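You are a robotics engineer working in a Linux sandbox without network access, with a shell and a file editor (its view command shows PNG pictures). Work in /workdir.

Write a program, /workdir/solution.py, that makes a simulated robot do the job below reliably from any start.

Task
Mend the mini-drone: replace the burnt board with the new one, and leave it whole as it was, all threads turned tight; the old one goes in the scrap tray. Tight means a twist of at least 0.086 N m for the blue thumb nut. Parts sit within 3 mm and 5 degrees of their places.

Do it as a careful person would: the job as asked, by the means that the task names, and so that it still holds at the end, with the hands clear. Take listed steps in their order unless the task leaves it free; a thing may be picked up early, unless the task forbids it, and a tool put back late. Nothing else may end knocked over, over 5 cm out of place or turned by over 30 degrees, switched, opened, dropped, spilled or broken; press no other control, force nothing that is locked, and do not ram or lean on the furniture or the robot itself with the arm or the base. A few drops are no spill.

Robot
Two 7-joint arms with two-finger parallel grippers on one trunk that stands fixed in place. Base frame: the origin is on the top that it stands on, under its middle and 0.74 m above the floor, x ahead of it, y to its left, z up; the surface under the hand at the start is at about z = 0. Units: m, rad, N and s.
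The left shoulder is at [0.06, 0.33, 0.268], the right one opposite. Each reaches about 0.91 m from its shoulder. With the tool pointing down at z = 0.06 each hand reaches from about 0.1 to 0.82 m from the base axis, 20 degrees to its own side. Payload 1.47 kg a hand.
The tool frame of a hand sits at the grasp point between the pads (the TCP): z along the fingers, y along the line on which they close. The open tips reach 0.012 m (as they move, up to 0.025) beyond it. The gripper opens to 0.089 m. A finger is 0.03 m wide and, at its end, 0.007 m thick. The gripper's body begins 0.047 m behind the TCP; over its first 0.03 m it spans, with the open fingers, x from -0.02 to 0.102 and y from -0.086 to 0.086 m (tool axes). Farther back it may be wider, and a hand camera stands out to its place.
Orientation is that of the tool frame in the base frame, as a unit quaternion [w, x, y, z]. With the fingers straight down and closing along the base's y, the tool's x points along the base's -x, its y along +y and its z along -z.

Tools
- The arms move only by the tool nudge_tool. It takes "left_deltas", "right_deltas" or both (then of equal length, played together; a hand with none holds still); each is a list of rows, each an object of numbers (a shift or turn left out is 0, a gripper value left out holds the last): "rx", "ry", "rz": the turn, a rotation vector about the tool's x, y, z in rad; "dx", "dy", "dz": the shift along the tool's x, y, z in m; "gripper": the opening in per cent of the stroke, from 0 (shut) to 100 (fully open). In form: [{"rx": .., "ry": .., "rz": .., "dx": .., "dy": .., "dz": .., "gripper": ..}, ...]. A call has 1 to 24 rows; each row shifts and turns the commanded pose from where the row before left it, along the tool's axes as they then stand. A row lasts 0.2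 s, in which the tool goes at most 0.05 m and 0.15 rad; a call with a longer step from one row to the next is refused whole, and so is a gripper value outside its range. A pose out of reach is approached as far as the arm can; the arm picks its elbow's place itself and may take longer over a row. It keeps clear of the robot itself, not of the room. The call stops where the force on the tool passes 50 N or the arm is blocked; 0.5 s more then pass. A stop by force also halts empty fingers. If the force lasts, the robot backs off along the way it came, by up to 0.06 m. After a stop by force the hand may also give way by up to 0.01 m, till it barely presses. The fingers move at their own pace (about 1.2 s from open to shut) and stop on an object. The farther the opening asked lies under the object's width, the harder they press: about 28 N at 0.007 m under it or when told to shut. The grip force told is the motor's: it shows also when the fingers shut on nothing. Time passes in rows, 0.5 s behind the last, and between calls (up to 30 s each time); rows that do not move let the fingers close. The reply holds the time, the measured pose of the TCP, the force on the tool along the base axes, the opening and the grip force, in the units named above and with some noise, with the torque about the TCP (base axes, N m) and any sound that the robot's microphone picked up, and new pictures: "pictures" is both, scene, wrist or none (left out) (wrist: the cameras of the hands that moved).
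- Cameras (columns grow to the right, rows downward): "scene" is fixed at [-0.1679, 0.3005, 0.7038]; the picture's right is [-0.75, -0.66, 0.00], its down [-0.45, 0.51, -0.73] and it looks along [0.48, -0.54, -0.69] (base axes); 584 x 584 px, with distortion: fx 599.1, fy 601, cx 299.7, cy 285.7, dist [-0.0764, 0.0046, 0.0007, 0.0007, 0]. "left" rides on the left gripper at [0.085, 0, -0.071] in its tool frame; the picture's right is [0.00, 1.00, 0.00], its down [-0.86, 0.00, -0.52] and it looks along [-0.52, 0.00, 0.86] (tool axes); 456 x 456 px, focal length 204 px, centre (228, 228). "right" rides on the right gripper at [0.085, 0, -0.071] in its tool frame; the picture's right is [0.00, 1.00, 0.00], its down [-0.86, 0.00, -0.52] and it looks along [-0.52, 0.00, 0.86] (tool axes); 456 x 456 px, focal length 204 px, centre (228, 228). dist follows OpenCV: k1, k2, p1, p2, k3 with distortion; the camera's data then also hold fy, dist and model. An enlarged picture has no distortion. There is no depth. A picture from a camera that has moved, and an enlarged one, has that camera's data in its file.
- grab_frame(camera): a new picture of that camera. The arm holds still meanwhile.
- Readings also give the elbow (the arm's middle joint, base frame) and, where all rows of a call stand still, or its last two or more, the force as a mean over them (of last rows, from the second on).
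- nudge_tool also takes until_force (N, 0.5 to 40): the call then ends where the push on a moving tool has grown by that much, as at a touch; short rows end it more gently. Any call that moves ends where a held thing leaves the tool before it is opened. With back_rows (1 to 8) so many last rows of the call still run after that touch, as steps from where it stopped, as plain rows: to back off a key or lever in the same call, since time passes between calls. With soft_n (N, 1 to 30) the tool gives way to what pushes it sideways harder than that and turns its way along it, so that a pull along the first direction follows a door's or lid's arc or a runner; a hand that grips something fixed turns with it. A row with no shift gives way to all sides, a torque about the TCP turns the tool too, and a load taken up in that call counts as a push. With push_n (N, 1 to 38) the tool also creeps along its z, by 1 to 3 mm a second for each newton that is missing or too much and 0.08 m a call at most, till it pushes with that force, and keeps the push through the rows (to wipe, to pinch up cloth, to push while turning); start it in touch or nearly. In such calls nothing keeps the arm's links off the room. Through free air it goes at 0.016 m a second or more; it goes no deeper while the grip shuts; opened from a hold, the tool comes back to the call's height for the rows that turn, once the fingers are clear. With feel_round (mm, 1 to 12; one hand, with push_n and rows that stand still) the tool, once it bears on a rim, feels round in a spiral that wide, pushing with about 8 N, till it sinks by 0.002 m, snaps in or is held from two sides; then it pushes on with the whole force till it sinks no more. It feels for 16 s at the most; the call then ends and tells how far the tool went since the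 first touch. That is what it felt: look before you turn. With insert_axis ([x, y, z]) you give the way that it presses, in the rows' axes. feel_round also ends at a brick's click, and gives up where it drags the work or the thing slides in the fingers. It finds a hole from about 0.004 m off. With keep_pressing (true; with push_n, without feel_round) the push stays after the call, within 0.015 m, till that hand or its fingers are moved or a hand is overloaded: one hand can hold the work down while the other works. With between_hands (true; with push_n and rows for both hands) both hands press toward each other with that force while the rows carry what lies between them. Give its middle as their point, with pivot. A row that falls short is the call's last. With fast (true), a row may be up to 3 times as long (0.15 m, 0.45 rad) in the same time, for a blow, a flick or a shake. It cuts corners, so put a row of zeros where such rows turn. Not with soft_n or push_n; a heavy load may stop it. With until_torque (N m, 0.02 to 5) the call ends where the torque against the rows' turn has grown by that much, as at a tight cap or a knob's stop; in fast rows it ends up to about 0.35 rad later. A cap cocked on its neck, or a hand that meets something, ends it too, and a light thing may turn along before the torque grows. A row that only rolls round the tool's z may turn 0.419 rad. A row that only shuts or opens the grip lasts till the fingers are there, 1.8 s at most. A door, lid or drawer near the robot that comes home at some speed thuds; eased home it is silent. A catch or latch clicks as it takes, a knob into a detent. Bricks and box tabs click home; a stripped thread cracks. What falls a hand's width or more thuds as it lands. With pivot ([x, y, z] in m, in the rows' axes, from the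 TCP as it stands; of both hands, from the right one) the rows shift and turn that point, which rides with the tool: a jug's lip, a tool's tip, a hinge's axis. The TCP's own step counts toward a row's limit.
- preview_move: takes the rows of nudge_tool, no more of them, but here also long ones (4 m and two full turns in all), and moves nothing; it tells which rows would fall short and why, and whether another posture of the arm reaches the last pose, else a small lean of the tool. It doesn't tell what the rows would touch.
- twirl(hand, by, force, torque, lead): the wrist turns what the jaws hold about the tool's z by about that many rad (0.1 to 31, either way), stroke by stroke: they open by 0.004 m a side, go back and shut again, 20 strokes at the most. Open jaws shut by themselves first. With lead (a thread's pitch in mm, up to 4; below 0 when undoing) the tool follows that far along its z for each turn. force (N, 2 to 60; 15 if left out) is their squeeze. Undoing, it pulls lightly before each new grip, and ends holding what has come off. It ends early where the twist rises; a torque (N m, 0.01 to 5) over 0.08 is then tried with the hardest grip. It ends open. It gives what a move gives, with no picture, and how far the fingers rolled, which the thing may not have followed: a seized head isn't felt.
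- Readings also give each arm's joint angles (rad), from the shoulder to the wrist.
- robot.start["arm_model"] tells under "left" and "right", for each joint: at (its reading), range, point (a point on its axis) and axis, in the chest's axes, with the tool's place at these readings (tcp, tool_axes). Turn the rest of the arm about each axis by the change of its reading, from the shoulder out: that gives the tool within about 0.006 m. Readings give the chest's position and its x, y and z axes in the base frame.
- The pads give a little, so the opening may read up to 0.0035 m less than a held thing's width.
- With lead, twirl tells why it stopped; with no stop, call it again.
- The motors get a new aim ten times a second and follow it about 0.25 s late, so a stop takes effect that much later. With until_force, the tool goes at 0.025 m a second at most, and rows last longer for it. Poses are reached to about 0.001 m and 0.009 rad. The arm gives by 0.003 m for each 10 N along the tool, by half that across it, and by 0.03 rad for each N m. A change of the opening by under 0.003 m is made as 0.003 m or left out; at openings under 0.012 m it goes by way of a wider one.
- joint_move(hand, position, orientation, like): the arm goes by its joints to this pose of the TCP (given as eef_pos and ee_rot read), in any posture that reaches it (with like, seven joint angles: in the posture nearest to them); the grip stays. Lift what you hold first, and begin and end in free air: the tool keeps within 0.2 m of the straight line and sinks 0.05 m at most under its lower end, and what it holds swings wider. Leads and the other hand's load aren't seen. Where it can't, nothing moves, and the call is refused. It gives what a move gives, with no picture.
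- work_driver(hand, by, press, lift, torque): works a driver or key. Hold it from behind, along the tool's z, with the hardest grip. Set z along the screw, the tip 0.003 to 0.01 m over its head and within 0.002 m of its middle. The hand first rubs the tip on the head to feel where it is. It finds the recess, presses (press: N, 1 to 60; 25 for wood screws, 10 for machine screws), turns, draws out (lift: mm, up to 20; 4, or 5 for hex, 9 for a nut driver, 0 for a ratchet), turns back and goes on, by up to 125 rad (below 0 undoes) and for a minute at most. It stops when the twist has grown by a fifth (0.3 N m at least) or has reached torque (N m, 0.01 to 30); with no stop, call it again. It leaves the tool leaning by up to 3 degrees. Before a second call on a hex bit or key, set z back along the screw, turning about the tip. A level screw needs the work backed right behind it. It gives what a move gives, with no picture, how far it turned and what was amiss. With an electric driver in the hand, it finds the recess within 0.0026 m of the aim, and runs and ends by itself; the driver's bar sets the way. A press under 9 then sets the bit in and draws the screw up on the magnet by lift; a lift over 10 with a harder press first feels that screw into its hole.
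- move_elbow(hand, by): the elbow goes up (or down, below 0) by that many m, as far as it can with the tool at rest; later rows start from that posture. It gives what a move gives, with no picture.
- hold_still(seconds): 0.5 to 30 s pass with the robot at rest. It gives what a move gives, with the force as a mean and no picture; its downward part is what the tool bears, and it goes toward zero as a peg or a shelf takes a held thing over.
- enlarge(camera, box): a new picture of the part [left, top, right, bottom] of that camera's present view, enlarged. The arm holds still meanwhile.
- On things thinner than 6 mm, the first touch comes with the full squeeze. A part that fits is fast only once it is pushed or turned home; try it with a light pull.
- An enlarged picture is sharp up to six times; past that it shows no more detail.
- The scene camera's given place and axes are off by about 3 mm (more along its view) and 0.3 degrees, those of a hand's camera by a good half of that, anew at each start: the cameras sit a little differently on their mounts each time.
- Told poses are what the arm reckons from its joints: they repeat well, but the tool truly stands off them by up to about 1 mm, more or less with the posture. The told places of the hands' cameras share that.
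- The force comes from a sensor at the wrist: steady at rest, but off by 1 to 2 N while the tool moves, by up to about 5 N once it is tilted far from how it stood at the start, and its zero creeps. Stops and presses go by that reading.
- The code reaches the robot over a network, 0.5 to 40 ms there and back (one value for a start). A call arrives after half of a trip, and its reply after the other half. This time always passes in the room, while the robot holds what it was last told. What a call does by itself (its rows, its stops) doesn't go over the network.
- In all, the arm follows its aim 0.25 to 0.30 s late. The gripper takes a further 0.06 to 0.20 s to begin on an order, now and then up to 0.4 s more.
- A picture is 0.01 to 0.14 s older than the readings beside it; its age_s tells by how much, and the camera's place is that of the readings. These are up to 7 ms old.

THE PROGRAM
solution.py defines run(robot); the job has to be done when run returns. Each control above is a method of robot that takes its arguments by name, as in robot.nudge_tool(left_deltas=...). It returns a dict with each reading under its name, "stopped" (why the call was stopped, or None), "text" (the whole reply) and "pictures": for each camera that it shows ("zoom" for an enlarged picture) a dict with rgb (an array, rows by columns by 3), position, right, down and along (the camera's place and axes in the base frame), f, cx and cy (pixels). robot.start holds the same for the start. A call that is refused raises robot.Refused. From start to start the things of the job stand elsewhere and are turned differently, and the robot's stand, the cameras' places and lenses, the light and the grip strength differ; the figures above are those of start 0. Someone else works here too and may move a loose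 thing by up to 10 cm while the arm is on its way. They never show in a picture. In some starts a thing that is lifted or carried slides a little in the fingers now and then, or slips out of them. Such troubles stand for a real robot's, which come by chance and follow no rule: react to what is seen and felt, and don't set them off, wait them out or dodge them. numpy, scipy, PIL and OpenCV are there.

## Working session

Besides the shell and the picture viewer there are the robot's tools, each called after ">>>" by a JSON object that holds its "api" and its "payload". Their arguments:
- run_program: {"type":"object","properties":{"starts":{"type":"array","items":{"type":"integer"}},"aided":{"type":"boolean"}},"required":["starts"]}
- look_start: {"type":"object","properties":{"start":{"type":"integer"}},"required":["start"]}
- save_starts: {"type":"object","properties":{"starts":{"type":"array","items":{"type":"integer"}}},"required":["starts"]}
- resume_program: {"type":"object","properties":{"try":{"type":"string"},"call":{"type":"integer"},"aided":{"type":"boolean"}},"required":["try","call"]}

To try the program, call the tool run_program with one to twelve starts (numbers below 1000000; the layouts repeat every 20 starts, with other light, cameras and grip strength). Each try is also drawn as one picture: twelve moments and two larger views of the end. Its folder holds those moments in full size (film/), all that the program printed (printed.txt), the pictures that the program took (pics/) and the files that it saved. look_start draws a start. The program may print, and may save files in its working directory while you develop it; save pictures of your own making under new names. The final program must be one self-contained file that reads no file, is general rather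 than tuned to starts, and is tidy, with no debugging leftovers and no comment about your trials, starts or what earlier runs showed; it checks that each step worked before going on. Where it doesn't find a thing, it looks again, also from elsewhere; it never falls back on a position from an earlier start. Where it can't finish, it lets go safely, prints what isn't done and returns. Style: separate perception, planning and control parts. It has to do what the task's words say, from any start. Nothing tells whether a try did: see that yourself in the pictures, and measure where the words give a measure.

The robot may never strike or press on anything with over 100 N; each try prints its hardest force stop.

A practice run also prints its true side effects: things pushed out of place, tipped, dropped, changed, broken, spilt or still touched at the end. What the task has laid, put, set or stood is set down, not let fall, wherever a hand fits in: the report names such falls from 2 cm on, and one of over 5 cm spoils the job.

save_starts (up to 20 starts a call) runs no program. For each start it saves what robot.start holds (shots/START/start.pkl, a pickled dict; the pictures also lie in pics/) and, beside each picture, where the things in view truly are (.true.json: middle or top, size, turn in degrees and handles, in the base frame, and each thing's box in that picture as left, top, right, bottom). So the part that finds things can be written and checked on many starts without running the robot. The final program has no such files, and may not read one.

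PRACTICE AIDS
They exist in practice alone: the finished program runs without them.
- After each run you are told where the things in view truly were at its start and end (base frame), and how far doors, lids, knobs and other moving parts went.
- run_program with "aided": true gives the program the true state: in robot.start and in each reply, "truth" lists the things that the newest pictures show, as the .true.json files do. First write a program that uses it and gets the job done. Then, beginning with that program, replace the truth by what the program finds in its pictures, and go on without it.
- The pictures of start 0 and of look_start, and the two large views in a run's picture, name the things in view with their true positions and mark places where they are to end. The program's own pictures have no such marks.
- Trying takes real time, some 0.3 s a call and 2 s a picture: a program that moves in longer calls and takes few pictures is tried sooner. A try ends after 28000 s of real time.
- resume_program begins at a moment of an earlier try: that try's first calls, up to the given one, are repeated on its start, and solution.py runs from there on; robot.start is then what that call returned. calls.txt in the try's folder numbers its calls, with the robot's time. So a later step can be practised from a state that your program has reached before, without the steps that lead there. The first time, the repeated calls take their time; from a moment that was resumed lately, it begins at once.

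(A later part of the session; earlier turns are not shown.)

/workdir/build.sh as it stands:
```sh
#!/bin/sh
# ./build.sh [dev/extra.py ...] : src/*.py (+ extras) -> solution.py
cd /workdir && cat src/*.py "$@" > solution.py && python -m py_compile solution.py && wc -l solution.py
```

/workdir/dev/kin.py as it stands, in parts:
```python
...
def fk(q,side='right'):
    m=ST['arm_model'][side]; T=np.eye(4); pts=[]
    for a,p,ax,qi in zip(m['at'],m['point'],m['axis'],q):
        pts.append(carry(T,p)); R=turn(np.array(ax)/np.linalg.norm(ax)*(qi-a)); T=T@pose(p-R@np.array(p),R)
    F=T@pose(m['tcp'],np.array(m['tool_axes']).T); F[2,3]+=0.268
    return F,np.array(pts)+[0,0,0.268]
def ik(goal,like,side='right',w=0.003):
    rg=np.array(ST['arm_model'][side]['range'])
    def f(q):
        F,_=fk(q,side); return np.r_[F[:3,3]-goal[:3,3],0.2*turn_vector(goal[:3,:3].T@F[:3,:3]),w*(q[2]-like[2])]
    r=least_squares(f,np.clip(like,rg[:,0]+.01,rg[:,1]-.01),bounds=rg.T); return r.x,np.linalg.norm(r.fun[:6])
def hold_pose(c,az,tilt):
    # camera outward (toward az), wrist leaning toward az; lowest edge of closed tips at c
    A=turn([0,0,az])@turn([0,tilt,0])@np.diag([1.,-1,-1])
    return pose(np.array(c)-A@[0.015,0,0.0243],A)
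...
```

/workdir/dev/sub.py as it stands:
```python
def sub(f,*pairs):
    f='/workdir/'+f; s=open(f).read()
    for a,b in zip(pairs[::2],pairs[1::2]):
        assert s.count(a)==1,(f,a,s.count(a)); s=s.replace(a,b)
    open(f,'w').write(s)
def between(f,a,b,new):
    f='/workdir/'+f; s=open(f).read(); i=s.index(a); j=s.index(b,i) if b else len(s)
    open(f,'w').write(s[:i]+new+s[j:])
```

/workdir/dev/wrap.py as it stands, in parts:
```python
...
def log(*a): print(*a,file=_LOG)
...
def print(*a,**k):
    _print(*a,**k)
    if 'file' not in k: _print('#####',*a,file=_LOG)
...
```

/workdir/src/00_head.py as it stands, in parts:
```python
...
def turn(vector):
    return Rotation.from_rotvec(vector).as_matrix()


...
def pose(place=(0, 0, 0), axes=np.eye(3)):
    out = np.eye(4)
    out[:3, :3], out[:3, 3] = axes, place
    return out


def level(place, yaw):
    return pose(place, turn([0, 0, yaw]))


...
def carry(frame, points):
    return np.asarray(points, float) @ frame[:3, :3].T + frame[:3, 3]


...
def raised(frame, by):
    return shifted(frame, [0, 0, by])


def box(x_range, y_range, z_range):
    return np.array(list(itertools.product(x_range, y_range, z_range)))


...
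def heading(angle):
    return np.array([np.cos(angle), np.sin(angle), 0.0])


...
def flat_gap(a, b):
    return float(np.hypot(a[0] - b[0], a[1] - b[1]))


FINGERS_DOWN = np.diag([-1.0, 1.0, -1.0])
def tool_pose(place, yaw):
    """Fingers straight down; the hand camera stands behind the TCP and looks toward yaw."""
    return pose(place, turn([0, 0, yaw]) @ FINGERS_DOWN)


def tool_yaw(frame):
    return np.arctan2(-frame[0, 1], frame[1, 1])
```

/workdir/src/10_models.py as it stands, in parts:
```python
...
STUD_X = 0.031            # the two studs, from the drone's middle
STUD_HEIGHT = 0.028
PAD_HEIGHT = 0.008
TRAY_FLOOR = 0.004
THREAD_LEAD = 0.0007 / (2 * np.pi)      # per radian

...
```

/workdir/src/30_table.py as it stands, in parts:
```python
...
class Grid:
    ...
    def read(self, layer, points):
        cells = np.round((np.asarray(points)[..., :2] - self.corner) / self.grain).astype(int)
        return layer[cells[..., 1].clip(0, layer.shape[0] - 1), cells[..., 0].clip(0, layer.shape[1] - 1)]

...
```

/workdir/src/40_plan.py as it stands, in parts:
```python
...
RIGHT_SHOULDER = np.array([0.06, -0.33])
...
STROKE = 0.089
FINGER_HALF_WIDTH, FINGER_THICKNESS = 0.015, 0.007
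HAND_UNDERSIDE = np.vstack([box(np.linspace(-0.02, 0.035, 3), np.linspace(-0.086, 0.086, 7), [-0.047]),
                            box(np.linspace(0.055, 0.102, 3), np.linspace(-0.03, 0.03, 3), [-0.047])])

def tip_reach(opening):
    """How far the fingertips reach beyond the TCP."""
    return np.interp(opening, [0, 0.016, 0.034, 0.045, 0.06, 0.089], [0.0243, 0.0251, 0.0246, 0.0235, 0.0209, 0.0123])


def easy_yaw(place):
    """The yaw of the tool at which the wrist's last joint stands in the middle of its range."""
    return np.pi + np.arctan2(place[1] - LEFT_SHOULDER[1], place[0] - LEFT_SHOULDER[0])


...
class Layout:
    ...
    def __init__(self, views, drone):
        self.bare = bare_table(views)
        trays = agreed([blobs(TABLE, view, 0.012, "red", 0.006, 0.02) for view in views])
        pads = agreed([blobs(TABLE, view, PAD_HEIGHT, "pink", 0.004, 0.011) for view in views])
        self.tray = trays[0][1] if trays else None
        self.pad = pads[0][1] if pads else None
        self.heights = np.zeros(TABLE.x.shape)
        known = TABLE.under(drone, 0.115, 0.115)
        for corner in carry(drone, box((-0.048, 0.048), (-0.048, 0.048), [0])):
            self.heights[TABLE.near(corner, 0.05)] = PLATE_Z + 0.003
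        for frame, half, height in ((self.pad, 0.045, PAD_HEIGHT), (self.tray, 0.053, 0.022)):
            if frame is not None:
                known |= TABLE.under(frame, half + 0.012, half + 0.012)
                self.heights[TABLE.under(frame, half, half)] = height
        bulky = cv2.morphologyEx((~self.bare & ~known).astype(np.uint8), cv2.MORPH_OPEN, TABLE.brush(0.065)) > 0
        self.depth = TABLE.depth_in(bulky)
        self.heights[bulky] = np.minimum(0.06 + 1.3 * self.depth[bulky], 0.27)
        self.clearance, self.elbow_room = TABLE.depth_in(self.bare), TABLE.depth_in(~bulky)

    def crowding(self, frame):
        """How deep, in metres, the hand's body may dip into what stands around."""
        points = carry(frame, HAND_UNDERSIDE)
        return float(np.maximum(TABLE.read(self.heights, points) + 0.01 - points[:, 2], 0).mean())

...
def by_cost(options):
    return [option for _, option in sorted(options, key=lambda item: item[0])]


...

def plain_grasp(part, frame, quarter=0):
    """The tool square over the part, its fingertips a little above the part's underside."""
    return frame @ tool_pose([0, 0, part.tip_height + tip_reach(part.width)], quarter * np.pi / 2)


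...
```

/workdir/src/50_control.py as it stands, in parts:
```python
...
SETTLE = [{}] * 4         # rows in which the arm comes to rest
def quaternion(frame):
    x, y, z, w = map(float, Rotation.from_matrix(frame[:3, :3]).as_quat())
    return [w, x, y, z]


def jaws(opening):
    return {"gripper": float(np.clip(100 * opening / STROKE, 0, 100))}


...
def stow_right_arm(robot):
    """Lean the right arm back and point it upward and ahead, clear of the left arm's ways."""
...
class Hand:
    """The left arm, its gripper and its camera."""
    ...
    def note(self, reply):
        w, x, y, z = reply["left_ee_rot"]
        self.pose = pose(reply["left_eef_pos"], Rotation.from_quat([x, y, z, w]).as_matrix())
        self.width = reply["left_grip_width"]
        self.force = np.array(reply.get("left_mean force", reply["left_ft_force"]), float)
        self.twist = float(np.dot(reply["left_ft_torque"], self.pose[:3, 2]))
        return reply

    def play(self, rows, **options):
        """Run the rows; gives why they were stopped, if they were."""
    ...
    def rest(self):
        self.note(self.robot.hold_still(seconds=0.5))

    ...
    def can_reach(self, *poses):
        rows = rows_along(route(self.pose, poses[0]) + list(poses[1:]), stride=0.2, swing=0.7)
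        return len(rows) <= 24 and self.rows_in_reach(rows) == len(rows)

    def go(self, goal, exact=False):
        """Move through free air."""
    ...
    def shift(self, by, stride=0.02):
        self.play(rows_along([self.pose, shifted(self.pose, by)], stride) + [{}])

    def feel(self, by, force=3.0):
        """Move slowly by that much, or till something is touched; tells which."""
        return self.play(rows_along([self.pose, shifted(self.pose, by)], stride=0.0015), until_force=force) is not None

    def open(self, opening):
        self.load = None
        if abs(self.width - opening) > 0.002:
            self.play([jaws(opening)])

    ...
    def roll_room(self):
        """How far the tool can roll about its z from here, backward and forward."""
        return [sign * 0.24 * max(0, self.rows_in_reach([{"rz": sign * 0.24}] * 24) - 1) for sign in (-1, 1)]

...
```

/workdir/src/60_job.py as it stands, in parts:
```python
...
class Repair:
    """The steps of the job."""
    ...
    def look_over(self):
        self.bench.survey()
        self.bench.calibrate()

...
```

```bash
cd /workdir; cat > dev/v.py <<'E'
exec(open('dev/kin.py').read())
q0=np.array([0,-0.7,0,1.3,0,1.2,0])
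for d,az in [((0.189,-0.147),-45),((0.352,-0.105),-80)]:
    a=np.radians(az); c=np.r_[d,0.034]+[0.048,-0.048,0]+0.0385*heading(a)
    g=raised(hold_pose(c,a,0.65),0.15); q,e=ik(g,[0.3,-0.3,0,2.6,0,1,0]); print(q)
    for s in np.linspace(0,1,8):
        F,p=fk(q0+s*(q-q0)); print('  ',F[:3,3],carry(F,[0.1,0,-0.06]),p[3],p[5])
E
python3 dev/v.py; grep -n "fall short" runs/*/log.txt | sed 's/.*fall short//' | sed 's/rows\? [0-9, -]*//' | cut -c1-140 | sed 's/[0-9.]\+/N/g' | sort | uniq -c | sort -rn | head
```

```text
[[ 0.23 -0.    0.97  0.3 ]
 [ 0.   -1.   -0.   -0.33]
 [ 0.97  0.   -0.23  0.87]
 [ 0.    0.    0.    1.  ]]
(0.185, -0.179) -20 [ 0.16 -0.07 -0.    2.67  0.3   1.05  0.29] 0.0 elbow [ 0.09 -0.32  0.56] wrist [ 0.33 -0.29  0.31] D 0.278
(0.185, -0.179) -45 [-0.01 -0.2  -0.    2.82  0.46  0.99  0.44] 0.0 elbow [ 0.05 -0.33  0.57] wrist [ 0.29 -0.33  0.31] D 0.235
(0.185, -0.179) -70 [-0.15 -0.41 -0.    3.01  0.61  0.93  0.61] 0.0 elbow [-0.01 -0.32  0.56] wrist [ 0.23 -0.36  0.31] D 0.179
(0.185, -0.179) -90 [-0.59 -0.73  0.45  3.16  0.97  1.1   0.65] 0.0003 elbow [-0.06 -0.22  0.52] wrist [ 0.19 -0.35  0.3 ] D 0.134
(0.189, -0.147) -20 [ 0.26 -0.04 -0.    2.64  0.35  1.04  0.35] 0.0 elbow [ 0.1  -0.32  0.56] wrist [ 0.33 -0.26  0.31] D 0.287
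(0.189, -0.147) -45 [ 0.11 -0.19 -0.    2.8   0.52  0.96  0.5 ] 0.0 elbow [ 0.06 -0.33  0.57] wrist [ 0.29 -0.3   0.31] D 0.239
(0.189, -0.147) -70 [ 0.01 -0.41  0.    3.01  0.7   0.87  0.69] 0.0 elbow [-0.01 -0.33  0.56] wrist [ 0.23 -0.33  0.3 ] D 0.178
(0.189, -0.147) -90 [-0.59 -0.83  0.7   3.16  1.19  1.19  0.7 ] 0.0005 elbow [-0.08 -0.2   0.5 ] wrist [ 0.19 -0.32  0.3 ] D 0.134
(0.191, -0.119) -20 [ 0.34 -0.01 -0.    2.61  0.4   1.03  0.39] 0.0 elbow [ 0.11 -0.31  0.56] wrist [ 0.34 -0.23  0.31] D 0.296
(0.191, -0.119) -45 [ 0.21 -0.17 -0.    2.79  0.58  0.93  0.55] 0.0 elbow [ 0.06 -0.33  0.57] wrist [ 0.29 -0.28  0.31] D 0.243
(0.191, -0.119) -70 [ 0.15 -0.39  0.    3.01  0.78  0.82  0.75] 0.0 elbow [-0.   -0.34  0.56] wrist [ 0.23 -0.3   0.3 ] D 0.179
(0.191, -0.119) -90 [-0.44 -0.82  0.74  3.16  1.3   1.14  0.8 ] 0.0007 elbow [-0.1  -0.22  0.5 ] wrist [ 0.19 -0.3   0.3 ] D 0.134
(0.25, -0.125) -20 [ 0.27  0.14 -0.    2.41  0.35  1.08  0.37] 0.0 elbow [ 0.15 -0.31  0.55] wrist [ 0.4  -0.24  0.31] D 0.35
(0.25, -0.125) -45 [ 0.16  0.01 -0.    2.59  0.54  0.96  0.53] 0.0 elbow [ 0.11 -0.32  0.56] wrist [ 0.35 -0.28  0.31] D 0.3
(0.25, -0.125) -70 [ 0.1  -0.17 -0.    2.81  0.77  0.82  0.7 ] 0.0 elbow [ 0.06 -0.33  0.57] wrist [ 0.29 -0.31  0.3 ] D 0.238
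(0.25, -0.125) -90 [ 0.14 -0.35  0.    2.99  0.98  0.67  0.87] 0.0 elbow [ 0.01 -0.34  0.56] wrist [ 0.24 -0.31  0.3 ] D 0.184
(0.352, -0.105) -20 [0.25 0.41 0.   2.   0.32 1.21 0.41] 0.0 elbow [ 0.22 -0.29  0.52] wrist [ 0.5  -0.22  0.31] D 0.453
(0.352, -0.105) -45 [ 0.16  0.29 -0.    2.22  0.51  1.05  0.59] 0.0 elbow [ 0.19 -0.31  0.53] wrist [ 0.45 -0.27  0.31] D 0.402
(0.352, -0.105) -70 [ 0.12  0.13 -0.    2.46  0.75  0.85  0.76] 0.0 elbow [ 0.15 -0.32  0.55] wrist [ 0.39 -0.29  0.3 ] D 0.338
(0.352, -0.105) -90 [ 0.16 -0.   -0.    2.64  0.99  0.67  0.88] 0.0 elbow [ 0.11 -0.32  0.56] wrist [ 0.34 -0.29  0.3 ] D 0.287
[ 0.   -0.48 -0.    2.58  0.44  1.53  0.66]
   [ 0.3  -0.33  0.87] [ 0.26 -0.33  0.98] [-0.09 -0.33  0.53] [ 0.04 -0.33  0.85]
   [ 0.37 -0.32  0.77] [ 0.36 -0.33  0.89] [-0.08 -0.33  0.53] [ 0.12 -0.33  0.82]
   [ 0.41 -0.3   0.67] [ 0.44 -0.33  0.78] [-0.07 -0.33  0.53] [ 0.18 -0.33  0.78]
   [ 0.43 -0.29  0.56] [ 0.48 -0.33  0.65] [-0.06 -0.33  0.54] [ 0.24 -0.33  0.72]
   [ 0.42 -0.27  0.45] [ 0.49 -0.33  0.52] [-0.06 -0.33  0.54] [ 0.28 -0.33  0.66]
   [ 0.39 -0.26  0.36] [ 0.47 -0.32  0.4 ] [-0.05 -0.33  0.55] [ 0.3  -0.33  0.59]
   [ 0.33 -0.24  0.27] [ 0.42 -0.31  0.29] [-0.04 -0.33  0.55] [ 0.31 -0.33  0.52]
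   [ 0.27 -0.22  0.21] [ 0.35 -0.31  0.2 ] [-0.03 -0.33  0.55] [ 0.31 -0.33  0.45]
[ 0.02 -0.25 -0.    2.44  0.7   1.18  1.07]
   [ 0.3  -0.33  0.87] [ 0.26 -0.33  0.98] [-0.09 -0.33  0.53] [ 0.04 -0.33  0.85]
   [ 0.38 -0.31  0.79] [ 0.37 -0.33  0.9 ] [-0.07 -0.33  0.54] [ 0.13 -0.33  0.82]
   [ 0.44 -0.29  0.69] [ 0.46 -0.33  0.79] [-0.05 -0.33  0.54] [ 0.2  -0.33  0.78]
   [ 0.48 -0.27  0.59] [ 0.52 -0.33  0.67] [-0.04 -0.33  0.55] [ 0.27 -0.33  0.72]
   [ 0.49 -0.25  0.48] [ 0.54 -0.33  0.54] [-0.02 -0.33  0.56] [ 0.32 -0.33  0.65]
   [ 0.48 -0.23  0.38] [ 0.53 -0.33  0.41] [ 0.   -0.33  0.56] [ 0.35 -0.33  0.58]
   [ 0.45 -0.21  0.29] [ 0.49 -0.32  0.3 ] [ 0.02 -0.33  0.56] [ 0.37 -0.32  0.51]
   [ 0.41 -0.19  0.21] [ 0.43 -0.31  0.2 ] [ 0.04 -0.33  0.56] [ 0.36 -0.32  0.43]
     16 : (row N: the arm would meet the other arm; short by N m and N rad; another posture of the arm reaches the last pose)
      8 : (row N: the arm is stretched; short by N m and N rad; no clear posture reaches the last pose from here; it does with the
      4 : (row N: the arm would meet the robot's body; short by N m and N rad; another posture of 
      4 : (row N: the arm would meet the other arm; short by N m and N rad; no clear posture reaches the last pose from here; it does wi
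      4 : (row N: the arm would meet the other arm; short by N m and N rad; no clear posture reaches the last pose from here; it does
      3 : (row N: the arm would meet the robot's body; short by N m and N rad; another posture of the arm 
      3 : (row N: the arm would meet the robot's body; short by N m and N rad; another posture of the 
      3 : (row N: the arm would meet the other arm; short by N m and N rad; no clear posture reaches the last pose from here; it does wit
      3 : (row N: the arm is stretched; short by N m and N rad; no clear posture reaches the last pose from here; it does with the 
      3 : (row N: the arm is stretched; short by N m and N rad; another posture of the arm reaches the last pose)
```

```bash
cd /workdir; sed -i 's/^if __name__==.__main__.:/if False:/' dev/kin.py; cat > dev/ed.py <<'E'
exec(open('dev/sub.py').read())
sub('src/10_models.py','STUD_HEIGHT = 0.028\n','STUD_HEIGHT = 0.028\nDUCTS = box((-0.048, 0.048), (-0.048, 0.048), [0])\nDUCT_RADIUS = 0.045\n')
sub('src/40_plan.py','carry(drone, box((-0.048, 0.048), (-0.048, 0.048), [0]))','carry(drone, DUCTS)',
'def plain_grasp(','''def steadying_poses(drone, layout):
    """Poses of the right tool with both fingertips on a duct's rim, leaning away from the nuts, best first."""
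    studs = carry(drone, [[STUD_X, 0, 0], [-STUD_X, 0, 0]])
    chord = np.sqrt(DUCT_RADIUS ** 2 - (STEADYING_GAP / 2 + FINGER_THICKNESS / 2) ** 2)
    options = []
    for duct, toward in itertools.product(carry(drone, DUCTS), np.radians(np.arange(-130, 41, 10))):
        axes = turn([0, 0, toward + np.pi]) @ turn([0, -STEADYING_LEAN, 0]) @ FINGERS_DOWN
        touch = duct + chord * heading(toward)
        tool = pose(touch - axes @ [FINGER_HALF_WIDTH, 0, tip_reach(STEADYING_GAP)], axes)
        wrist = carry(tool, [0, 0, -0.25])
        near_nuts = 0.1 - ((touch - studs) @ heading(toward)).min()
        folded = max(0.0, 0.29 - flat_gap(wrist, RIGHT_SHOULDER)) + max(0.0, RIGHT_SHOULDER[1] - 0.05 - wrist[1])
        options.append((300 * layout.crowding(tool) + 30 * near_nuts + 20 * folded, tool))
    return by_cost(options)


def plain_grasp(''',
'FINGER_HALF_WIDTH, FINGER_THICKNESS = 0.015, 0.007\n','FINGER_HALF_WIDTH, FINGER_THICKNESS = 0.015, 0.007\nSTEADYING_GAP, STEADYING_LEAN = 0.04, 0.65      # of the right hand while it holds the drone down\n')
E
python3 dev/ed.py; cat > dev/x3.py <<'E'

def _tr(hand):
    r=hand.robot.r.grab_frame(camera='scene'); T=[t for t in r['truth'] if 'centre' in t]
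    return [(t['name'][:4],t['yaw']) for t in T if t['name'] in('ducted frame','blue thumb nut')]
def _tail(r): return (r['stopped'], ' | '.join(l for l in r['text'].split('\n') if not l.startswith(('left_','right_','chest','t:','truth','picture')))[:200])
def _R(r): return (r['right_eef_pos'],r['right_ft_force'],r['right_joint angles'])
def _run(robot):
    stow_right_arm(robot); R=Repair(robot); hand=R.hand; R.look_over(); bench=R.bench
    tool=steadying_poses(bench.drone,bench.layout)[0]; log('EXP tool',tool[:3,3],np.degrees(np.arctan2(tool[1,0],tool[0,0])))
    hand.go(tool_pose(bench.drone[:3,3]+[0,0.17,0.17],1.8))
    up=raised(tool,0.12); down=tool[:3,:3].T@[0,0,-1]
    def rows(d,n): return [dict(zip(('dx','dy','dz'),map(float,down*d/n)))]*n
    r=robot.joint_move(hand='right',position=list(map(float,up[:3,3])),orientation=quaternion(up),like=[0.1,-0.3,0,2.5,0.5,1.3,0.7]); log('EXP',_R(r))
    r=robot.nudge_tool(right_deltas=[jaws(STEADYING_GAP)]+rows(0.108,5)+SETTLE); log('EXP',_R(r),_tail(r))
    r=robot.nudge_tool(right_deltas=rows(0.02,14),until_force=3); log('EXP touch',_R(r),_tail(r),r['right_eef_pos'][2]-tool[2,3])
    try: r=robot.nudge_tool(right_deltas=[{}]*6,push_n=10,keep_pressing=True,insert_axis=list(map(float,down)))
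    except robot.Refused as e:
        log('EXP refused',e); r=robot.nudge_tool(right_deltas=rows(0.0025,2)+SETTLE)
    log('EXP press',_R(r),_tail(r)); log('EXP',_tr(hand))
    def st(tag,r): log('EXP',tag,'yaw',round(np.degrees(tool_yaw(hand.pose)),1),'z',hand.pose[2,3],'RF',r['right_ft_force'],_tr(hand))
    for nut,torques in zip(bench.nuts,((0.1,0.13),(0.12,0.16,0.22))):
        p=nut.pose[:3,3]; ok=[]
        for w in np.radians(np.arange(-165,166,30)):
            t=plain_grasp(nut,level(p,easy_yaw(p)+w)); ok.append((round(np.degrees(w)),hand.can_reach(raised(t,0.055),t)))
        log('EXP reach',[w for w,o in ok if o])
        good=[w for w,o in ok if o]
        if not good: continue
        w=max(good) if max(good)>100 else min(good)+60
        t=plain_grasp(nut,level(p,easy_yaw(p)+np.radians(w)))
        hand.open(nut.opening); hand.go(raised(t,0.03),exact=True); hand.feel([0,0,-0.03]); log('EXP room',w,hand.roll_room())
        for tq in torques:
            r=hand.note(robot.twirl(hand='left',by=1.5,force=60,torque=tq,lead=0.7)); log('EXP',tq,_tail(r)); st('twirled',r)
        hand.shift([0,0,0.06])
E
./build.sh dev/wrap.py dev/x3.py
```

```text
1426 solution.py
```

>>> {"api": "run_program", "payload": {"starts": [1,2,4], "aided": true}}

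```text
start 1: the program ran to its end; ended at 141 s after 74 calls; force stops 0; side effects: whoop frame is still touched; picture: runs/014_start1/film.png
truly, at the start (base frame, m): ducted frame middle [0.184, -0.179, 0.03], turned -92.0 degrees; new board middle [0.264, 0.024, 0.01], turned 142.0 degrees; drone canopy middle [0.185, -0.179, 0.043], turned -92.0 degrees; blue thumb nut middle [0.154, -0.177, 0.059], turned -92.0 degrees; blue thumb nut middle [0.216, -0.18, 0.059], turned -92.0 degrees; burnt board middle [0.185, -0.179, 0.038], turned -92.0 degrees; scrap tray top [0.23, -0.35, 0.004], turned -93.0 degrees; mini-drone leaflet middle [0.543, -0.163, 0.133], turned -89.0 degrees; spares pad middle [0.312, -0.004, 0.004], turned -108.0 degrees; scrap tray middle [0.23, -0.35, 0.011], turned -93.0 degrees; lithium cell middle [0.381, 0.143, 0.041], turned -90.0 degrees; lithium cell middle [0.329, 0.143, 0.041], turned -90.0 degrees; lithium cell middle [0.381, 0.195, 0.041], turned -90.0 degrees; lithium cell middle [0.329, 0.195, 0.041], turned -90.0 degrees; red socket cap middle [0.243, 0.16, 0.014], turned -90.0 degrees; cell stand middle [0.355, 0.195, 0.009], turned -90.0 degrees
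truly, at the end (base frame, m): ducted frame middle [0.185, -0.179, 0.03], turned -92.0 degrees; new board middle [0.264, 0.024, 0.01], turned 142.0 degrees; drone canopy middle [0.186, -0.179, 0.043], turned -92.0 degrees; blue thumb nut middle [0.155, -0.178, 0.059], turned -115.0 degrees; blue thumb nut middle [0.217, -0.18, 0.059], turned -134.0 degrees; burnt board middle [0.186, -0.179, 0.038], turned -92.0 degrees; scrap tray top [0.23, -0.35, 0.004], turned -93.0 degrees; scrap tray middle [0.23, -0.35, 0.011], turned -93.0 degrees; spares pad middle [0.312, -0.004, 0.004], turned -108.0 degrees; mini-drone leaflet middle [0.543, -0.163, 0.133], turned -89.0 degrees; lithium cell middle [0.329, 0.143, 0.041], turned -90.0 degrees; red socket cap middle [0.243, 0.16, 0.014], turned -90.0 degrees; brass thumb nut middle [0.187, 0.16, 0.012], turned 90.0 degrees; lithium cell middle [0.381, 0.143, 0.041], turned -90.0 degrees; small parts board middle [0.215, 0.195, 0.01], turned -90.0 degrees; lithium cell middle [0.329, 0.195, 0.041], turned -90.0 degrees
calls 68 wall 434

start 2: the program ran to its end; ended at 145 s after 74 calls; force stops 0; side effects: whoop frame is still touched; picture: runs/014_start2/film.png
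truly, at the start (base frame, m): ducted frame middle [0.352, -0.105, 0.03], turned -82.0 degrees; new board middle [0.176, -0.166, 0.005], turned 26.0 degrees; drone canopy middle [0.353, -0.105, 0.043], turned -82.0 degrees; blue thumb nut middle [0.322, -0.109, 0.059], turned -82.0 degrees; blue thumb nut middle [0.384, -0.1, 0.059], turned -82.0 degrees; burnt board middle [0.353, -0.105, 0.038], turned -82.0 degrees; scrap tray top [0.23, -0.3, 0.004], turned -93.0 degrees; mini-drone leaflet middle [0.569, -0.115, 0.133], turned -90.0 degrees; lithium cell middle [0.381, 0.193, 0.041], turned -90.0 degrees; lithium cell middle [0.329, 0.193, 0.041], turned -90.0 degrees; lithium cell middle [0.381, 0.245, 0.041], turned -90.0 degrees; lithium cell middle [0.329, 0.245, 0.041], turned -90.0 degrees; cell stand middle [0.355, 0.245, 0.009], turned -90.0 degrees; spares pad middle [0.23, 0.06, 0.004], turned -86.0 degrees; lithium cell middle [0.381, 0.297, 0.041], turned -90.0 degrees; lithium cell middle [0.329, 0.297, 0.041], turned -90.0 degrees
truly, at the end (base frame, m): ducted frame middle [0.353, -0.104, 0.03], turned -83.0 degrees; new board middle [0.176, -0.166, 0.005], turned 26.0 degrees; drone canopy middle [0.354, -0.104, 0.043], turned -83.0 degrees; blue thumb nut middle [0.323, -0.108, 0.059], turned -109.0 degrees; blue thumb nut middle [0.384, -0.1, 0.059], turned -124.0 degrees; burnt board middle [0.354, -0.104, 0.038], turned -83.0 degrees; scrap tray top [0.23, -0.3, 0.004], turned -93.0 degrees; scrap tray middle [0.23, -0.3, 0.011], turned -93.0 degrees; mini-drone leaflet middle [0.569, -0.115, 0.133], turned -90.0 degrees; spares pad middle [0.23, 0.06, 0.004], turned -86.0 degrees; lithium cell middle [0.381, 0.193, 0.041], turned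 -90.0 degrees; lithium cell middle [0.329, 0.193, 0.041], turned -90.0 degrees; lithium cell middle [0.381, 0.245, 0.041], turned -90.0 degrees; red socket cap middle [0.243, 0.21, 0.014], turned -90.0 degrees; lithium cell middle [0.329, 0.245, 0.041], turned -90.0 degrees; cell stand middle [0.355, 0.245, 0.009], turned -90.0 degrees
calls 68 wall 441

start 4: the program ran to its end; ended at 149 s after 74 calls; force stops 0; side effects: whoop frame is still touched; picture: runs/014_start4/film.png
truly, at the start (base frame, m): ducted frame middle [0.188, -0.147, 0.03], turned -90.0 degrees; new board middle [0.074, 0.039, 0.011], turned -17.0 degrees; drone canopy middle [0.189, -0.147, 0.043], turned -90.0 degrees; blue thumb nut middle [0.158, -0.147, 0.059], turned -90.0 degrees; blue thumb nut middle [0.22, -0.147, 0.059], turned -90.0 degrees; burnt board middle [0.189, -0.147, 0.038], turned -90.0 degrees; scrap tray top [0.18, -0.35, 0.004], turned -93.0 degrees; mini-drone leaflet middle [0.461, -0.208, 0.133], turned -93.0 degrees; lithium cell middle [0.331, 0.143, 0.041], turned -90.0 degrees; lithium cell middle [0.279, 0.143, 0.041], turned -90.0 degrees; lithium cell middle [0.331, 0.195, 0.041], turned -90.0 degrees; scrap tray middle [0.18, -0.35, 0.011], turned -93.0 degrees; lithium cell middle [0.279, 0.195, 0.041], turned -90.0 degrees; cell stand middle [0.305, 0.195, 0.009], turned -90.0 degrees; spares pad middle [0.121, 0.048, 0.004], turned -89.0 degrees; red socket cap middle [0.193, 0.16, 0.014], turned -90.0 degrees
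truly, at the end (base frame, m): ducted frame middle [0.189, -0.148, 0.03], turned -90.0 degrees; new board middle [0.074, 0.039, 0.011], turned -17.0 degrees; drone canopy middle [0.19, -0.148, 0.043], turned -90.0 degrees; blue thumb nut middle [0.159, -0.148, 0.059], turned -113.0 degrees; blue thumb nut middle [0.221, -0.147, 0.059], turned -131.0 degrees; burnt board middle [0.19, -0.148, 0.038], turned -90.0 degrees; scrap tray top [0.18, -0.35, 0.004], turned -93.0 degrees; scrap tray middle [0.18, -0.35, 0.011], turned -93.0 degrees; mini-drone leaflet middle [0.461, -0.208, 0.133], turned -93.0 degrees; spares pad middle [0.121, 0.048, 0.004], turned -89.0 degrees; lithium cell middle [0.279, 0.143, 0.041], turned -90.0 degrees; lithium cell middle [0.331, 0.143, 0.041], turned -90.0 degrees; red socket cap middle [0.193, 0.16, 0.014], turned -90.0 degrees; brass thumb nut middle [0.137, 0.16, 0.012], turned 90.0 degrees; lithium cell middle [0.279, 0.195, 0.041], turned -90.0 degrees; lithium cell middle [0.331, 0.195, 0.041], turned -90.0 degrees
calls 68 wall 450
```

```bash
cd /workdir; for s in 1 2 4; do echo == $s; grep "^EXP" runs/014_start$s/log.txt | sed "s/np.float64//g; s/'duct', //; s/'blue', //g; s/(left hand): the force on the tool changed by as much.*'/TOUCH/; s/, / /g" | cut -c1-230; done
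```

```text
== 1
EXP tool [ 0.2578 -0.2598  0.0612] -50.00000000000001
EXP ([0.2575 -0.2596 0.1811] [0.0 -0.1 0.3] [-0.045 -0.494 -0.089 2.684 0.393 1.463 0.611])
EXP ([0.2573 -0.2602 0.0728] [0.1 0.2 0.3] [-0.014 -0.197 -0.084 2.803 0.487 1.086 0.428]) (None "right joints allow a turn about the tool's z of: [2.618 -3.491]")
EXP touch ([0.2584 -0.2603 0.0584] [0.2 0.3 0.9] [-0.007 -0.14 -0.084 2.803 0.511 1.035 0.394]) ("stopped in row 13 (right hand): the force on the tool changed by as much as was asked; the commanded pose now lies on the row's line
EXP press ([0.2585 -0.2603 0.0582] [-1.6 0.5 8.3] [-0.007 -0.134 -0.084 2.8 0.511 1.037 0.393]) (None "right joints allow a turn about the tool's z of: [2.618 -3.491]")
EXP [(-92.0) (-92.0) (-92.0)]
EXP reach [-165 -135 -105 -15 15 45 75 105 135 165]
EXP room 165 [-0.48 5.52]
EXP 0.1 ('the twist at the wrist rose to the torque asked for' 'fingers rolled: 0.017 | strokes: 2 | stopped: the twist at the wrist rose to the torque asked for')
EXP twirled yaw -110.0 z 0.081 RF [-2.0 0.6 11.3] [(-92.0) (-109.0) (-92.0)]
EXP 0.13 ('the twist at the wrist rose to the torque asked for' 'fingers rolled: 0.297 | strokes: 2 | stopped: the twist at the wrist rose to the torque asked for')
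EXP twirled yaw -130.8 z 0.081 RF [-1.4 0.4 10.6] [(-92.0) (-115.0) (-92.0)]
EXP reach [-165 -135 -105 -75 -45 -15 15 45 75 105 135 165]
EXP room 165 [-0.48 5.52]
EXP 0.12 ('the twist at the wrist rose to the torque asked for' 'fingers rolled: 0.175 | strokes: 2 | stopped: the twist at the wrist rose to the torque asked for')
EXP twirled yaw -111.2 z 0.0817 RF [-1.0 0.5 10.4] [(-92.0) (-115.0) (-122.0)]
EXP 0.16 ('the twist at the wrist rose to the torque asked for' 'fingers rolled: 0.017 | strokes: 2 | stopped: the twist at the wrist rose to the torque asked for')
EXP twirled yaw -116.7 z 0.0816 RF [-1.2 0.6 10.7] [(-92.0) (-115.0) (-129.0)]
EXP 0.22 (None 'fingers rolled: 1.501 | strokes: 2')
EXP twirled yaw 157.7 z 0.0816 RF [-1.2 0.5 10.5] [(-92.0) (-115.0) (-134.0)]
== 2
EXP tool [ 0.319  -0.1985  0.0612] -80.00000000000001
EXP ([0.3183 -0.1986 0.1808] [-0.8 0.2 -0.3] [-0.08 -0.536 0.089 2.752 0.75 1.185 1.0])
EXP ([0.3186 -0.199 0.073] [-0.9 0.3 0.1] [-0.021 -0.195 0.11 2.826 0.965 0.855 0.7]) (None "right joints allow a turn about the tool's z of: [2.269 -3.84]")
EXP touch ([0.3194 -0.1995 0.0584] [-1.0 -0.2 0.6] [-0.012 -0.133 0.11 2.819 1.007 0.817 0.646]) ("stopped in row 12 (right hand): the force on the tool changed by as much as was asked; the commanded pose now lies on the row's lin
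EXP press ([0.3199 -0.1994 0.058] [-2.7 -1.3 10.0] [-0.014 -0.127 0.11 2.813 1.002 0.819 0.649]) (None "right joints allow a turn about the tool's z of: [2.443 -3.665]")
EXP [(-82.0) (-82.0) (-82.0)]
EXP reach [-165 -135 -105 -75 -45 -15 15 45 75 105 135 165]
EXP room 165 [-0.48 5.52]
EXP 0.1 ('the twist at the wrist rose to the torque asked for' 'fingers rolled: 0.175 | strokes: 2 | stopped: the twist at the wrist rose to the torque asked for')
EXP twirled yaw -90.9 z 0.0816 RF [-2.3 -1.2 10.2] [(-82.0) (-104.0) (-82.0)]
EXP 0.13 ('the twist at the wrist rose to the torque asked for' 'fingers rolled: 0.017 | strokes: 2 | stopped: the twist at the wrist rose to the torque asked for')
EXP twirled yaw -94.3 z 0.0816 RF [-1.9 -0.7 9.7] [(-82.0) (-109.0) (-82.0)]
EXP reach [-165 -135 -105 -75 -45 -15 15 45 75 105 135 165]
EXP room 165 [-0.48 5.52]
EXP 0.12 ('the twist at the wrist rose to the torque asked for' 'fingers rolled: 0.192 | strokes: 2 | stopped: the twist at the wrist rose to the torque asked for')
EXP twirled yaw -91.3 z 0.0815 RF [-2.1 -0.5 9.6] [(-82.0) (-109.0) (-106.0)]
EXP 0.16 ('the twist at the wrist rose to the torque asked for' 'fingers rolled: 0.017 | strokes: 2 | stopped: the twist at the wrist rose to the torque asked for')
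EXP twirled yaw -100.0 z 0.0815 RF [-2.0 -0.6 9.6] [(-82.0) (-109.0) (-115.0)]
EXP 0.22 (None 'fingers rolled: 1.501 | strokes: 3')
EXP twirled yaw 165.2 z 0.0813 RF [-2.1 -0.1 9.8] [(-83.0) (-109.0) (-124.0)]
== 4
EXP tool [ 0.2578 -0.2303  0.0612] -59.999999999999986
EXP ([0.2574 -0.2303 0.1807] [-0.6 -0.5 0.1] [-0.143 -0.593 0.051 2.763 0.55 1.421 0.73])
EXP ([0.2573 -0.2303 0.0729] [-0.5 -0.9 0.3] [-0.099 -0.272 0.082 2.878 0.675 1.03 0.518]) (None "right joints allow a turn about the tool's z of: [2.618 -3.665]")
EXP touch ([0.2581 -0.2308 0.0583] [0.1 -1.1 0.2] [-0.091 -0.208 0.084 2.878 0.703 0.976 0.48]) ("stopped in row 12 (right hand): the force on the tool changed by as much as was asked; the commanded pose now lies on the row's line
EXP press ([0.2583 -0.2307 0.058] [-3.0 -0.5 10.9] [-0.093 -0.201 0.084 2.875 0.703 0.977 0.478]) (None "right joints allow a turn about the tool's z of: [2.618 -3.491]")
EXP [(-90.0) (-90.0) (-90.0)]
EXP reach [-165 -135 -105 -75 -15 15 45 75 105 135 165]
EXP room 165 [-0.48 5.52]
EXP 0.1 ('the twist at the wrist rose to the torque asked for' 'fingers rolled: 0.035 | strokes: 2 | stopped: the twist at the wrist rose to the torque asked for')
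EXP twirled yaw -109.4 z 0.0817 RF [-2.8 -0.7 10.8] [(-90.0) (-107.0) (-90.0)]
EXP 0.13 ('the twist at the wrist rose to the torque asked for' 'fingers rolled: 0.017 | strokes: 2 | stopped: the twist at the wrist rose to the torque asked for')
EXP twirled yaw -127.8 z 0.0817 RF [-2.5 -0.8 10.7] [(-90.0) (-113.0) (-90.0)]
EXP reach [-165 -135 -105 -75 -45 -15 15 45 75 105 135 165]
EXP room 165 [-0.48 5.52]
EXP 0.12 ('the twist at the wrist rose to the torque asked for' 'fingers rolled: 0.192 | strokes: 2 | stopped: the twist at the wrist rose to the torque asked for')
EXP twirled yaw -111.4 z 0.0811 RF [-2.3 -0.7 10.5] [(-90.0) (-113.0) (-120.0)]
EXP 0.16 ('the twist at the wrist rose to the torque asked for' 'fingers rolled: 0.017 | strokes: 2 | stopped: the twist at the wrist rose to the torque asked for')
EXP twirled yaw -115.4 z 0.081 RF [-2.0 -0.7 10.4] [(-90.0) (-113.0) (-127.0)]
EXP 0.22 (None 'fingers rolled: 1.501 | strokes: 2')
EXP twirled yaw -175.5 z 0.0806 RF [-1.1 -0.9 9.8] [(-90.0) (-113.0) (-131.0)]
```

View /workdir/runs/014_start2/film.png

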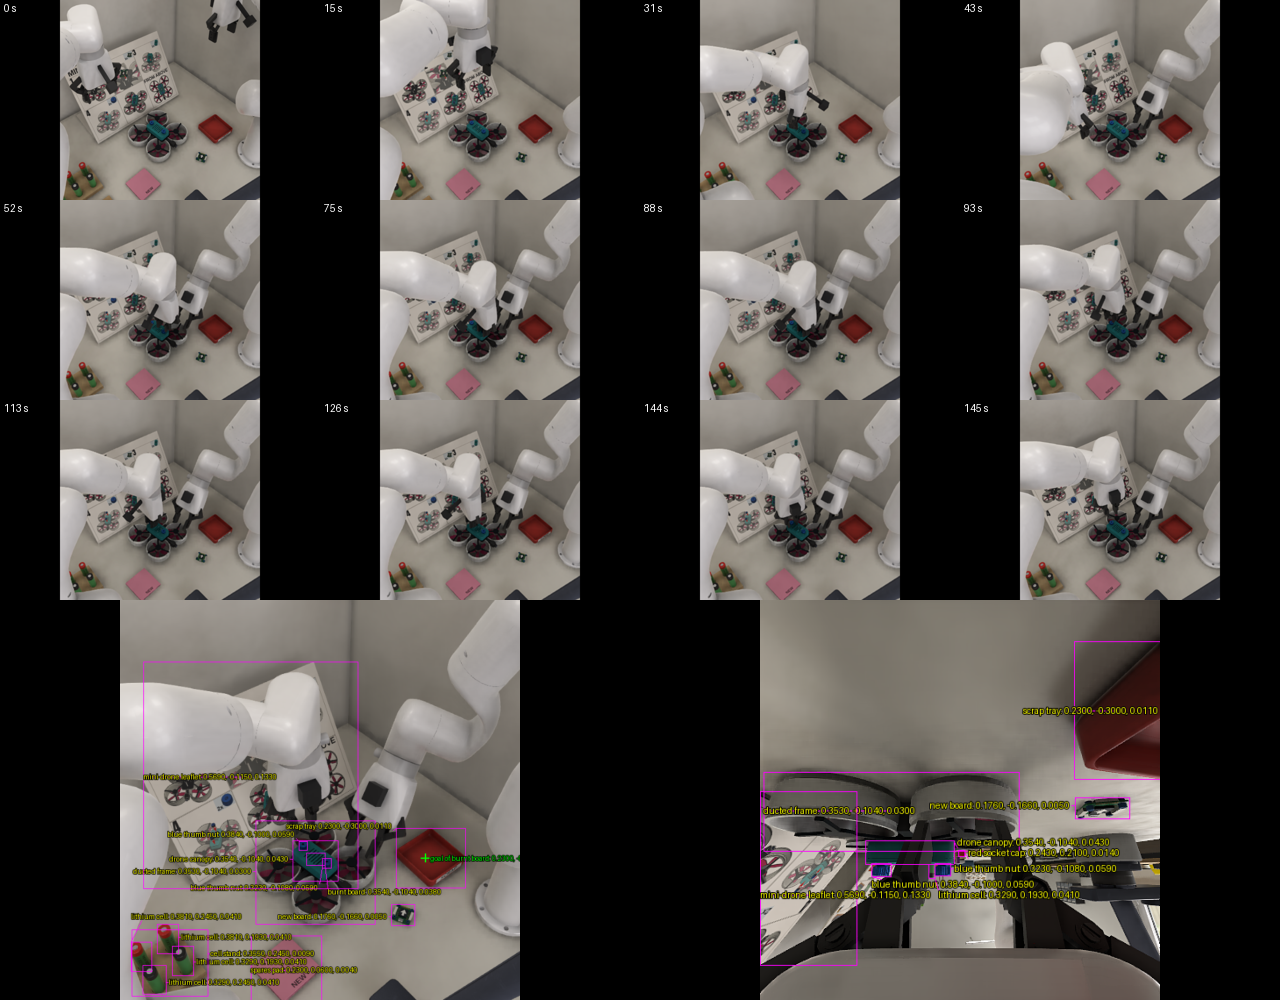

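```bash
cd /workdir; tail -12 runs/014_start2/calls.txt; grep -n "twirl" runs/014_start2/log.txt | grep -v EXP | cut -c1-220; sed -n '/^8[0-9] /p;/^9[0-9] /p' runs/012_start2/log.txt | grep nudge | awk '{print $(NF)}' | tr -d ']' | tr '\n' ' '; echo;  sed -n '/^1[0-3][0-9] /p' runs/012_start2/log.txt | grep nudge | awk '{print $(NF)}' | tr -d ']' | tr '\n' ' '
cat > dev/x4.py <<'E'

def _tr(hand):
    r=hand.robot.r.grab_frame(camera='scene'); T=[t for t in r['truth'] if 'centre' in t]
    return [(t['name'][:4],t['yaw']) for t in T if t['name'] in('ducted frame','blue thumb nut')]
def _run(robot):
    hand=Hand(robot); print(robot.start['text'][-900:])
    def tw(n=3):
        v=[hand.twist]
        for i in range(n-1): hand.rest(); v.append(hand.twist)
        return np.round(v,3)
    def st(tag,t=True): log('EXP',tag,'yaw',round(np.degrees(tool_yaw(hand.pose)),1),'z',hand.pose[2,3],'F',hand.force,'w',hand.width,'tw',tw(),_tr(hand) if t else '')
    st('open'); hand.play([jaws(0)]+SETTLE); st('shut')
    for i in range(16): hand.play([{'rz':0.035},{}]); st('do',i%4==3)
    for i in range(30): hand.play([{'rz':-0.035},{}]); st('undo',i%2==1)
    hand.play([jaws(0.026)]); st('open')
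E
./build.sh dev/wrap.py dev/x4.py
```

```text
63 93.1 s nudge_tool
64 94.7 s nudge_tool
65 99.4 s nudge_tool
66 99.4 s preview_move
67 99.4 s preview_move
68 113.0 s twirl
69 113.0 s grab_frame
70 126.5 s twirl
71 126.5 s grab_frame
72 144.1 s twirl
73 144.1 s grab_frame
74 145.4 s nudge_tool
119:44 twirl 0  {'hand': 'left', 'by': 1.5, 'force': 60, 'torque': 0.1, 'lead': 0.7} t=74.7 [0.3221, -0.109, 0.0816] q7 2.796 w 0.0248 F [0.33, 0.37, 0.03] T [-0.07, 0.05, 0.01] fingers rolled: 0.175 | strokes: 2 | stopp
122:45 twirl 0  {'hand': 'left', 'by': 1.5, 'force': 60, 'torque': 0.13, 'lead': 0.7} t=87.6 [0.3221, -0.1091, 0.0816] q7 2.735 w 0.0248 F [0.38, 0.2, 0.22] T [-0.02, 0.06, 0.01] fingers rolled: 0.017 | strokes: 2 | stop
147:65 twirl 0  {'hand': 'left', 'by': 1.5, 'force': 60, 'torque': 0.12, 'lead': 0.7} t=113.0 [0.3837, -0.0997, 0.0815] q7 2.67 w 0.0248 F [0.44, 0.2, 0.02] T [-0.04, 0.07, 0.0] fingers rolled: 0.192 | strokes: 2 | stopp
150:66 twirl 0  {'hand': 'left', 'by': 1.5, 'force': 60, 'torque': 0.16, 'lead': 0.7} t=126.5 [0.3837, -0.0996, 0.0815] q7 2.524 w 0.0248 F [0.64, 0.17, 0.02] T [-0.02, 0.13, 0.0] fingers rolled: 0.017 | strokes: 2 | sto
153:67 twirl 0  {'hand': 'left', 'by': 1.5, 'force': 60, 'torque': 0.22, 'lead': 0.7} t=144.1 [0.3833, -0.0998, 0.0813] q7 0.859 w 0.0248 F [0.73, 0.17, -0.18] T [-0.02, 0.06, 0.0] fingers rolled: 1.501 | strokes: 3
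0.01 0.01 0.01 0.02 0.02 0.02 0.01 0.03 0.02 0.02 0.02 0.03 0.02 0.02 0.02 0.02 0.02 0.02 0.01 0.03 
0.03 0.02 0.02 0.04 0.03 0.02 0.02 0.04 0.03 0.03 0.02 0.06 0.03 0.03 0.03 0.07 0.05 0.03 0.03 0.07 0.05 0.04 0.04 0.06 0.04 0.05 0.03 0.05 0.04 0.04 0.03 0.0 -0.01 0.0 0.01 0.0 1408 solution.py
```

```bash
cd /workdir; cat > dev/x4.py <<'E'

def _tr(hand):
    r=hand.robot.r.grab_frame(camera='scene'); T=[t for t in r['truth'] if 'centre' in t]
    return [(t['name'][:4],t['yaw']) for t in T if t['name'] in('ducted frame','blue thumb nut')]
def _run(robot):
    hand=Hand(robot)
    def tw(n=3):
        v=[hand.twist]
        for i in range(n-1): hand.rest(); v.append(hand.twist)
        return np.round(v,3)
    def st(tag,n=1): log('EXP',tag,'yaw',round(np.degrees(tool_yaw(hand.pose)),1),'z',hand.pose[2,3],'w',hand.width,'tw',tw(n),_tr(hand))
    st('open'); hand.play([jaws(0)]+SETTLE); st('shut')
    for i in range(6): hand.play([{'rz':0.025}]*2); st('do',3)
    for i in range(24): hand.play([{'rz':-0.025}]*2); st('undo',3 if i<6 else 1)
    for i in range(18): hand.play([{'rz':0.025}]*2); st('do')
    hand.play([jaws(0.026)]); st('open')
E
./build.sh dev/wrap.py dev/x4.py
```

```text
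1409 solution.py
```

>>> {"api": "resume_program", "payload": {"try": "014_start2", "call": 71, "aided": true}}

```text
start 2: the program ran to its end; ended at 201 s after 127 calls; force stops 0; side effects: whoop frame is still touched; picture: runs/015_start2/film.png
truly, at the start (base frame, m): ducted frame middle [0.352, -0.105, 0.03], turned -82.0 degrees; new board middle [0.176, -0.166, 0.005], turned 26.0 degrees; drone canopy middle [0.353, -0.105, 0.043], turned -82.0 degrees; blue thumb nut middle [0.322, -0.109, 0.059], turned -82.0 degrees; blue thumb nut middle [0.384, -0.1, 0.059], turned -82.0 degrees; burnt board middle [0.353, -0.105, 0.038], turned -82.0 degrees; scrap tray top [0.23, -0.3, 0.004], turned -93.0 degrees; mini-drone leaflet middle [0.569, -0.115, 0.133], turned -90.0 degrees; lithium cell middle [0.381, 0.193, 0.041], turned -90.0 degrees; lithium cell middle [0.329, 0.193, 0.041], turned -90.0 degrees; lithium cell middle [0.381, 0.245, 0.041], turned -90.0 degrees; lithium cell middle [0.329, 0.245, 0.041], turned -90.0 degrees; cell stand middle [0.355, 0.245, 0.009], turned -90.0 degrees; spares pad middle [0.23, 0.06, 0.004], turned -86.0 degrees; lithium cell middle [0.381, 0.297, 0.041], turned -90.0 degrees; lithium cell middle [0.329, 0.297, 0.041], turned -90.0 degrees
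truly, at the end (base frame, m): ducted frame middle [0.352, -0.104, 0.03], turned -82.0 degrees; new board middle [0.176, -0.166, 0.005], turned 26.0 degrees; drone canopy middle [0.353, -0.104, 0.043], turned -82.0 degrees; blue thumb nut middle [0.322, -0.108, 0.059], turned -109.0 degrees; blue thumb nut middle [0.384, -0.1, 0.059], turned -113.0 degrees; burnt board middle [0.353, -0.104, 0.038], turned -82.0 degrees; scrap tray top [0.23, -0.3, 0.004], turned -93.0 degrees; scrap tray middle [0.23, -0.3, 0.011], turned -93.0 degrees; mini-drone leaflet middle [0.569, -0.115, 0.133], turned -90.0 degrees; spares pad middle [0.23, 0.06, 0.004], turned -86.0 degrees; lithium cell middle [0.329, 0.193, 0.041], turned -90.0 degrees; red socket cap middle [0.243, 0.21, 0.014], turned -90.0 degrees; brass thumb nut middle [0.187, 0.21, 0.012], turned 90.0 degrees; small parts board middle [0.215, 0.245, 0.01], turned -90.0 degrees; purple fuse middle [0.243, 0.28, 0.024], turned -90.0 degrees; brass thumb nut middle [0.187, 0.28, 0.012], turned 90.0 degrees
calls 76 wall 416
```

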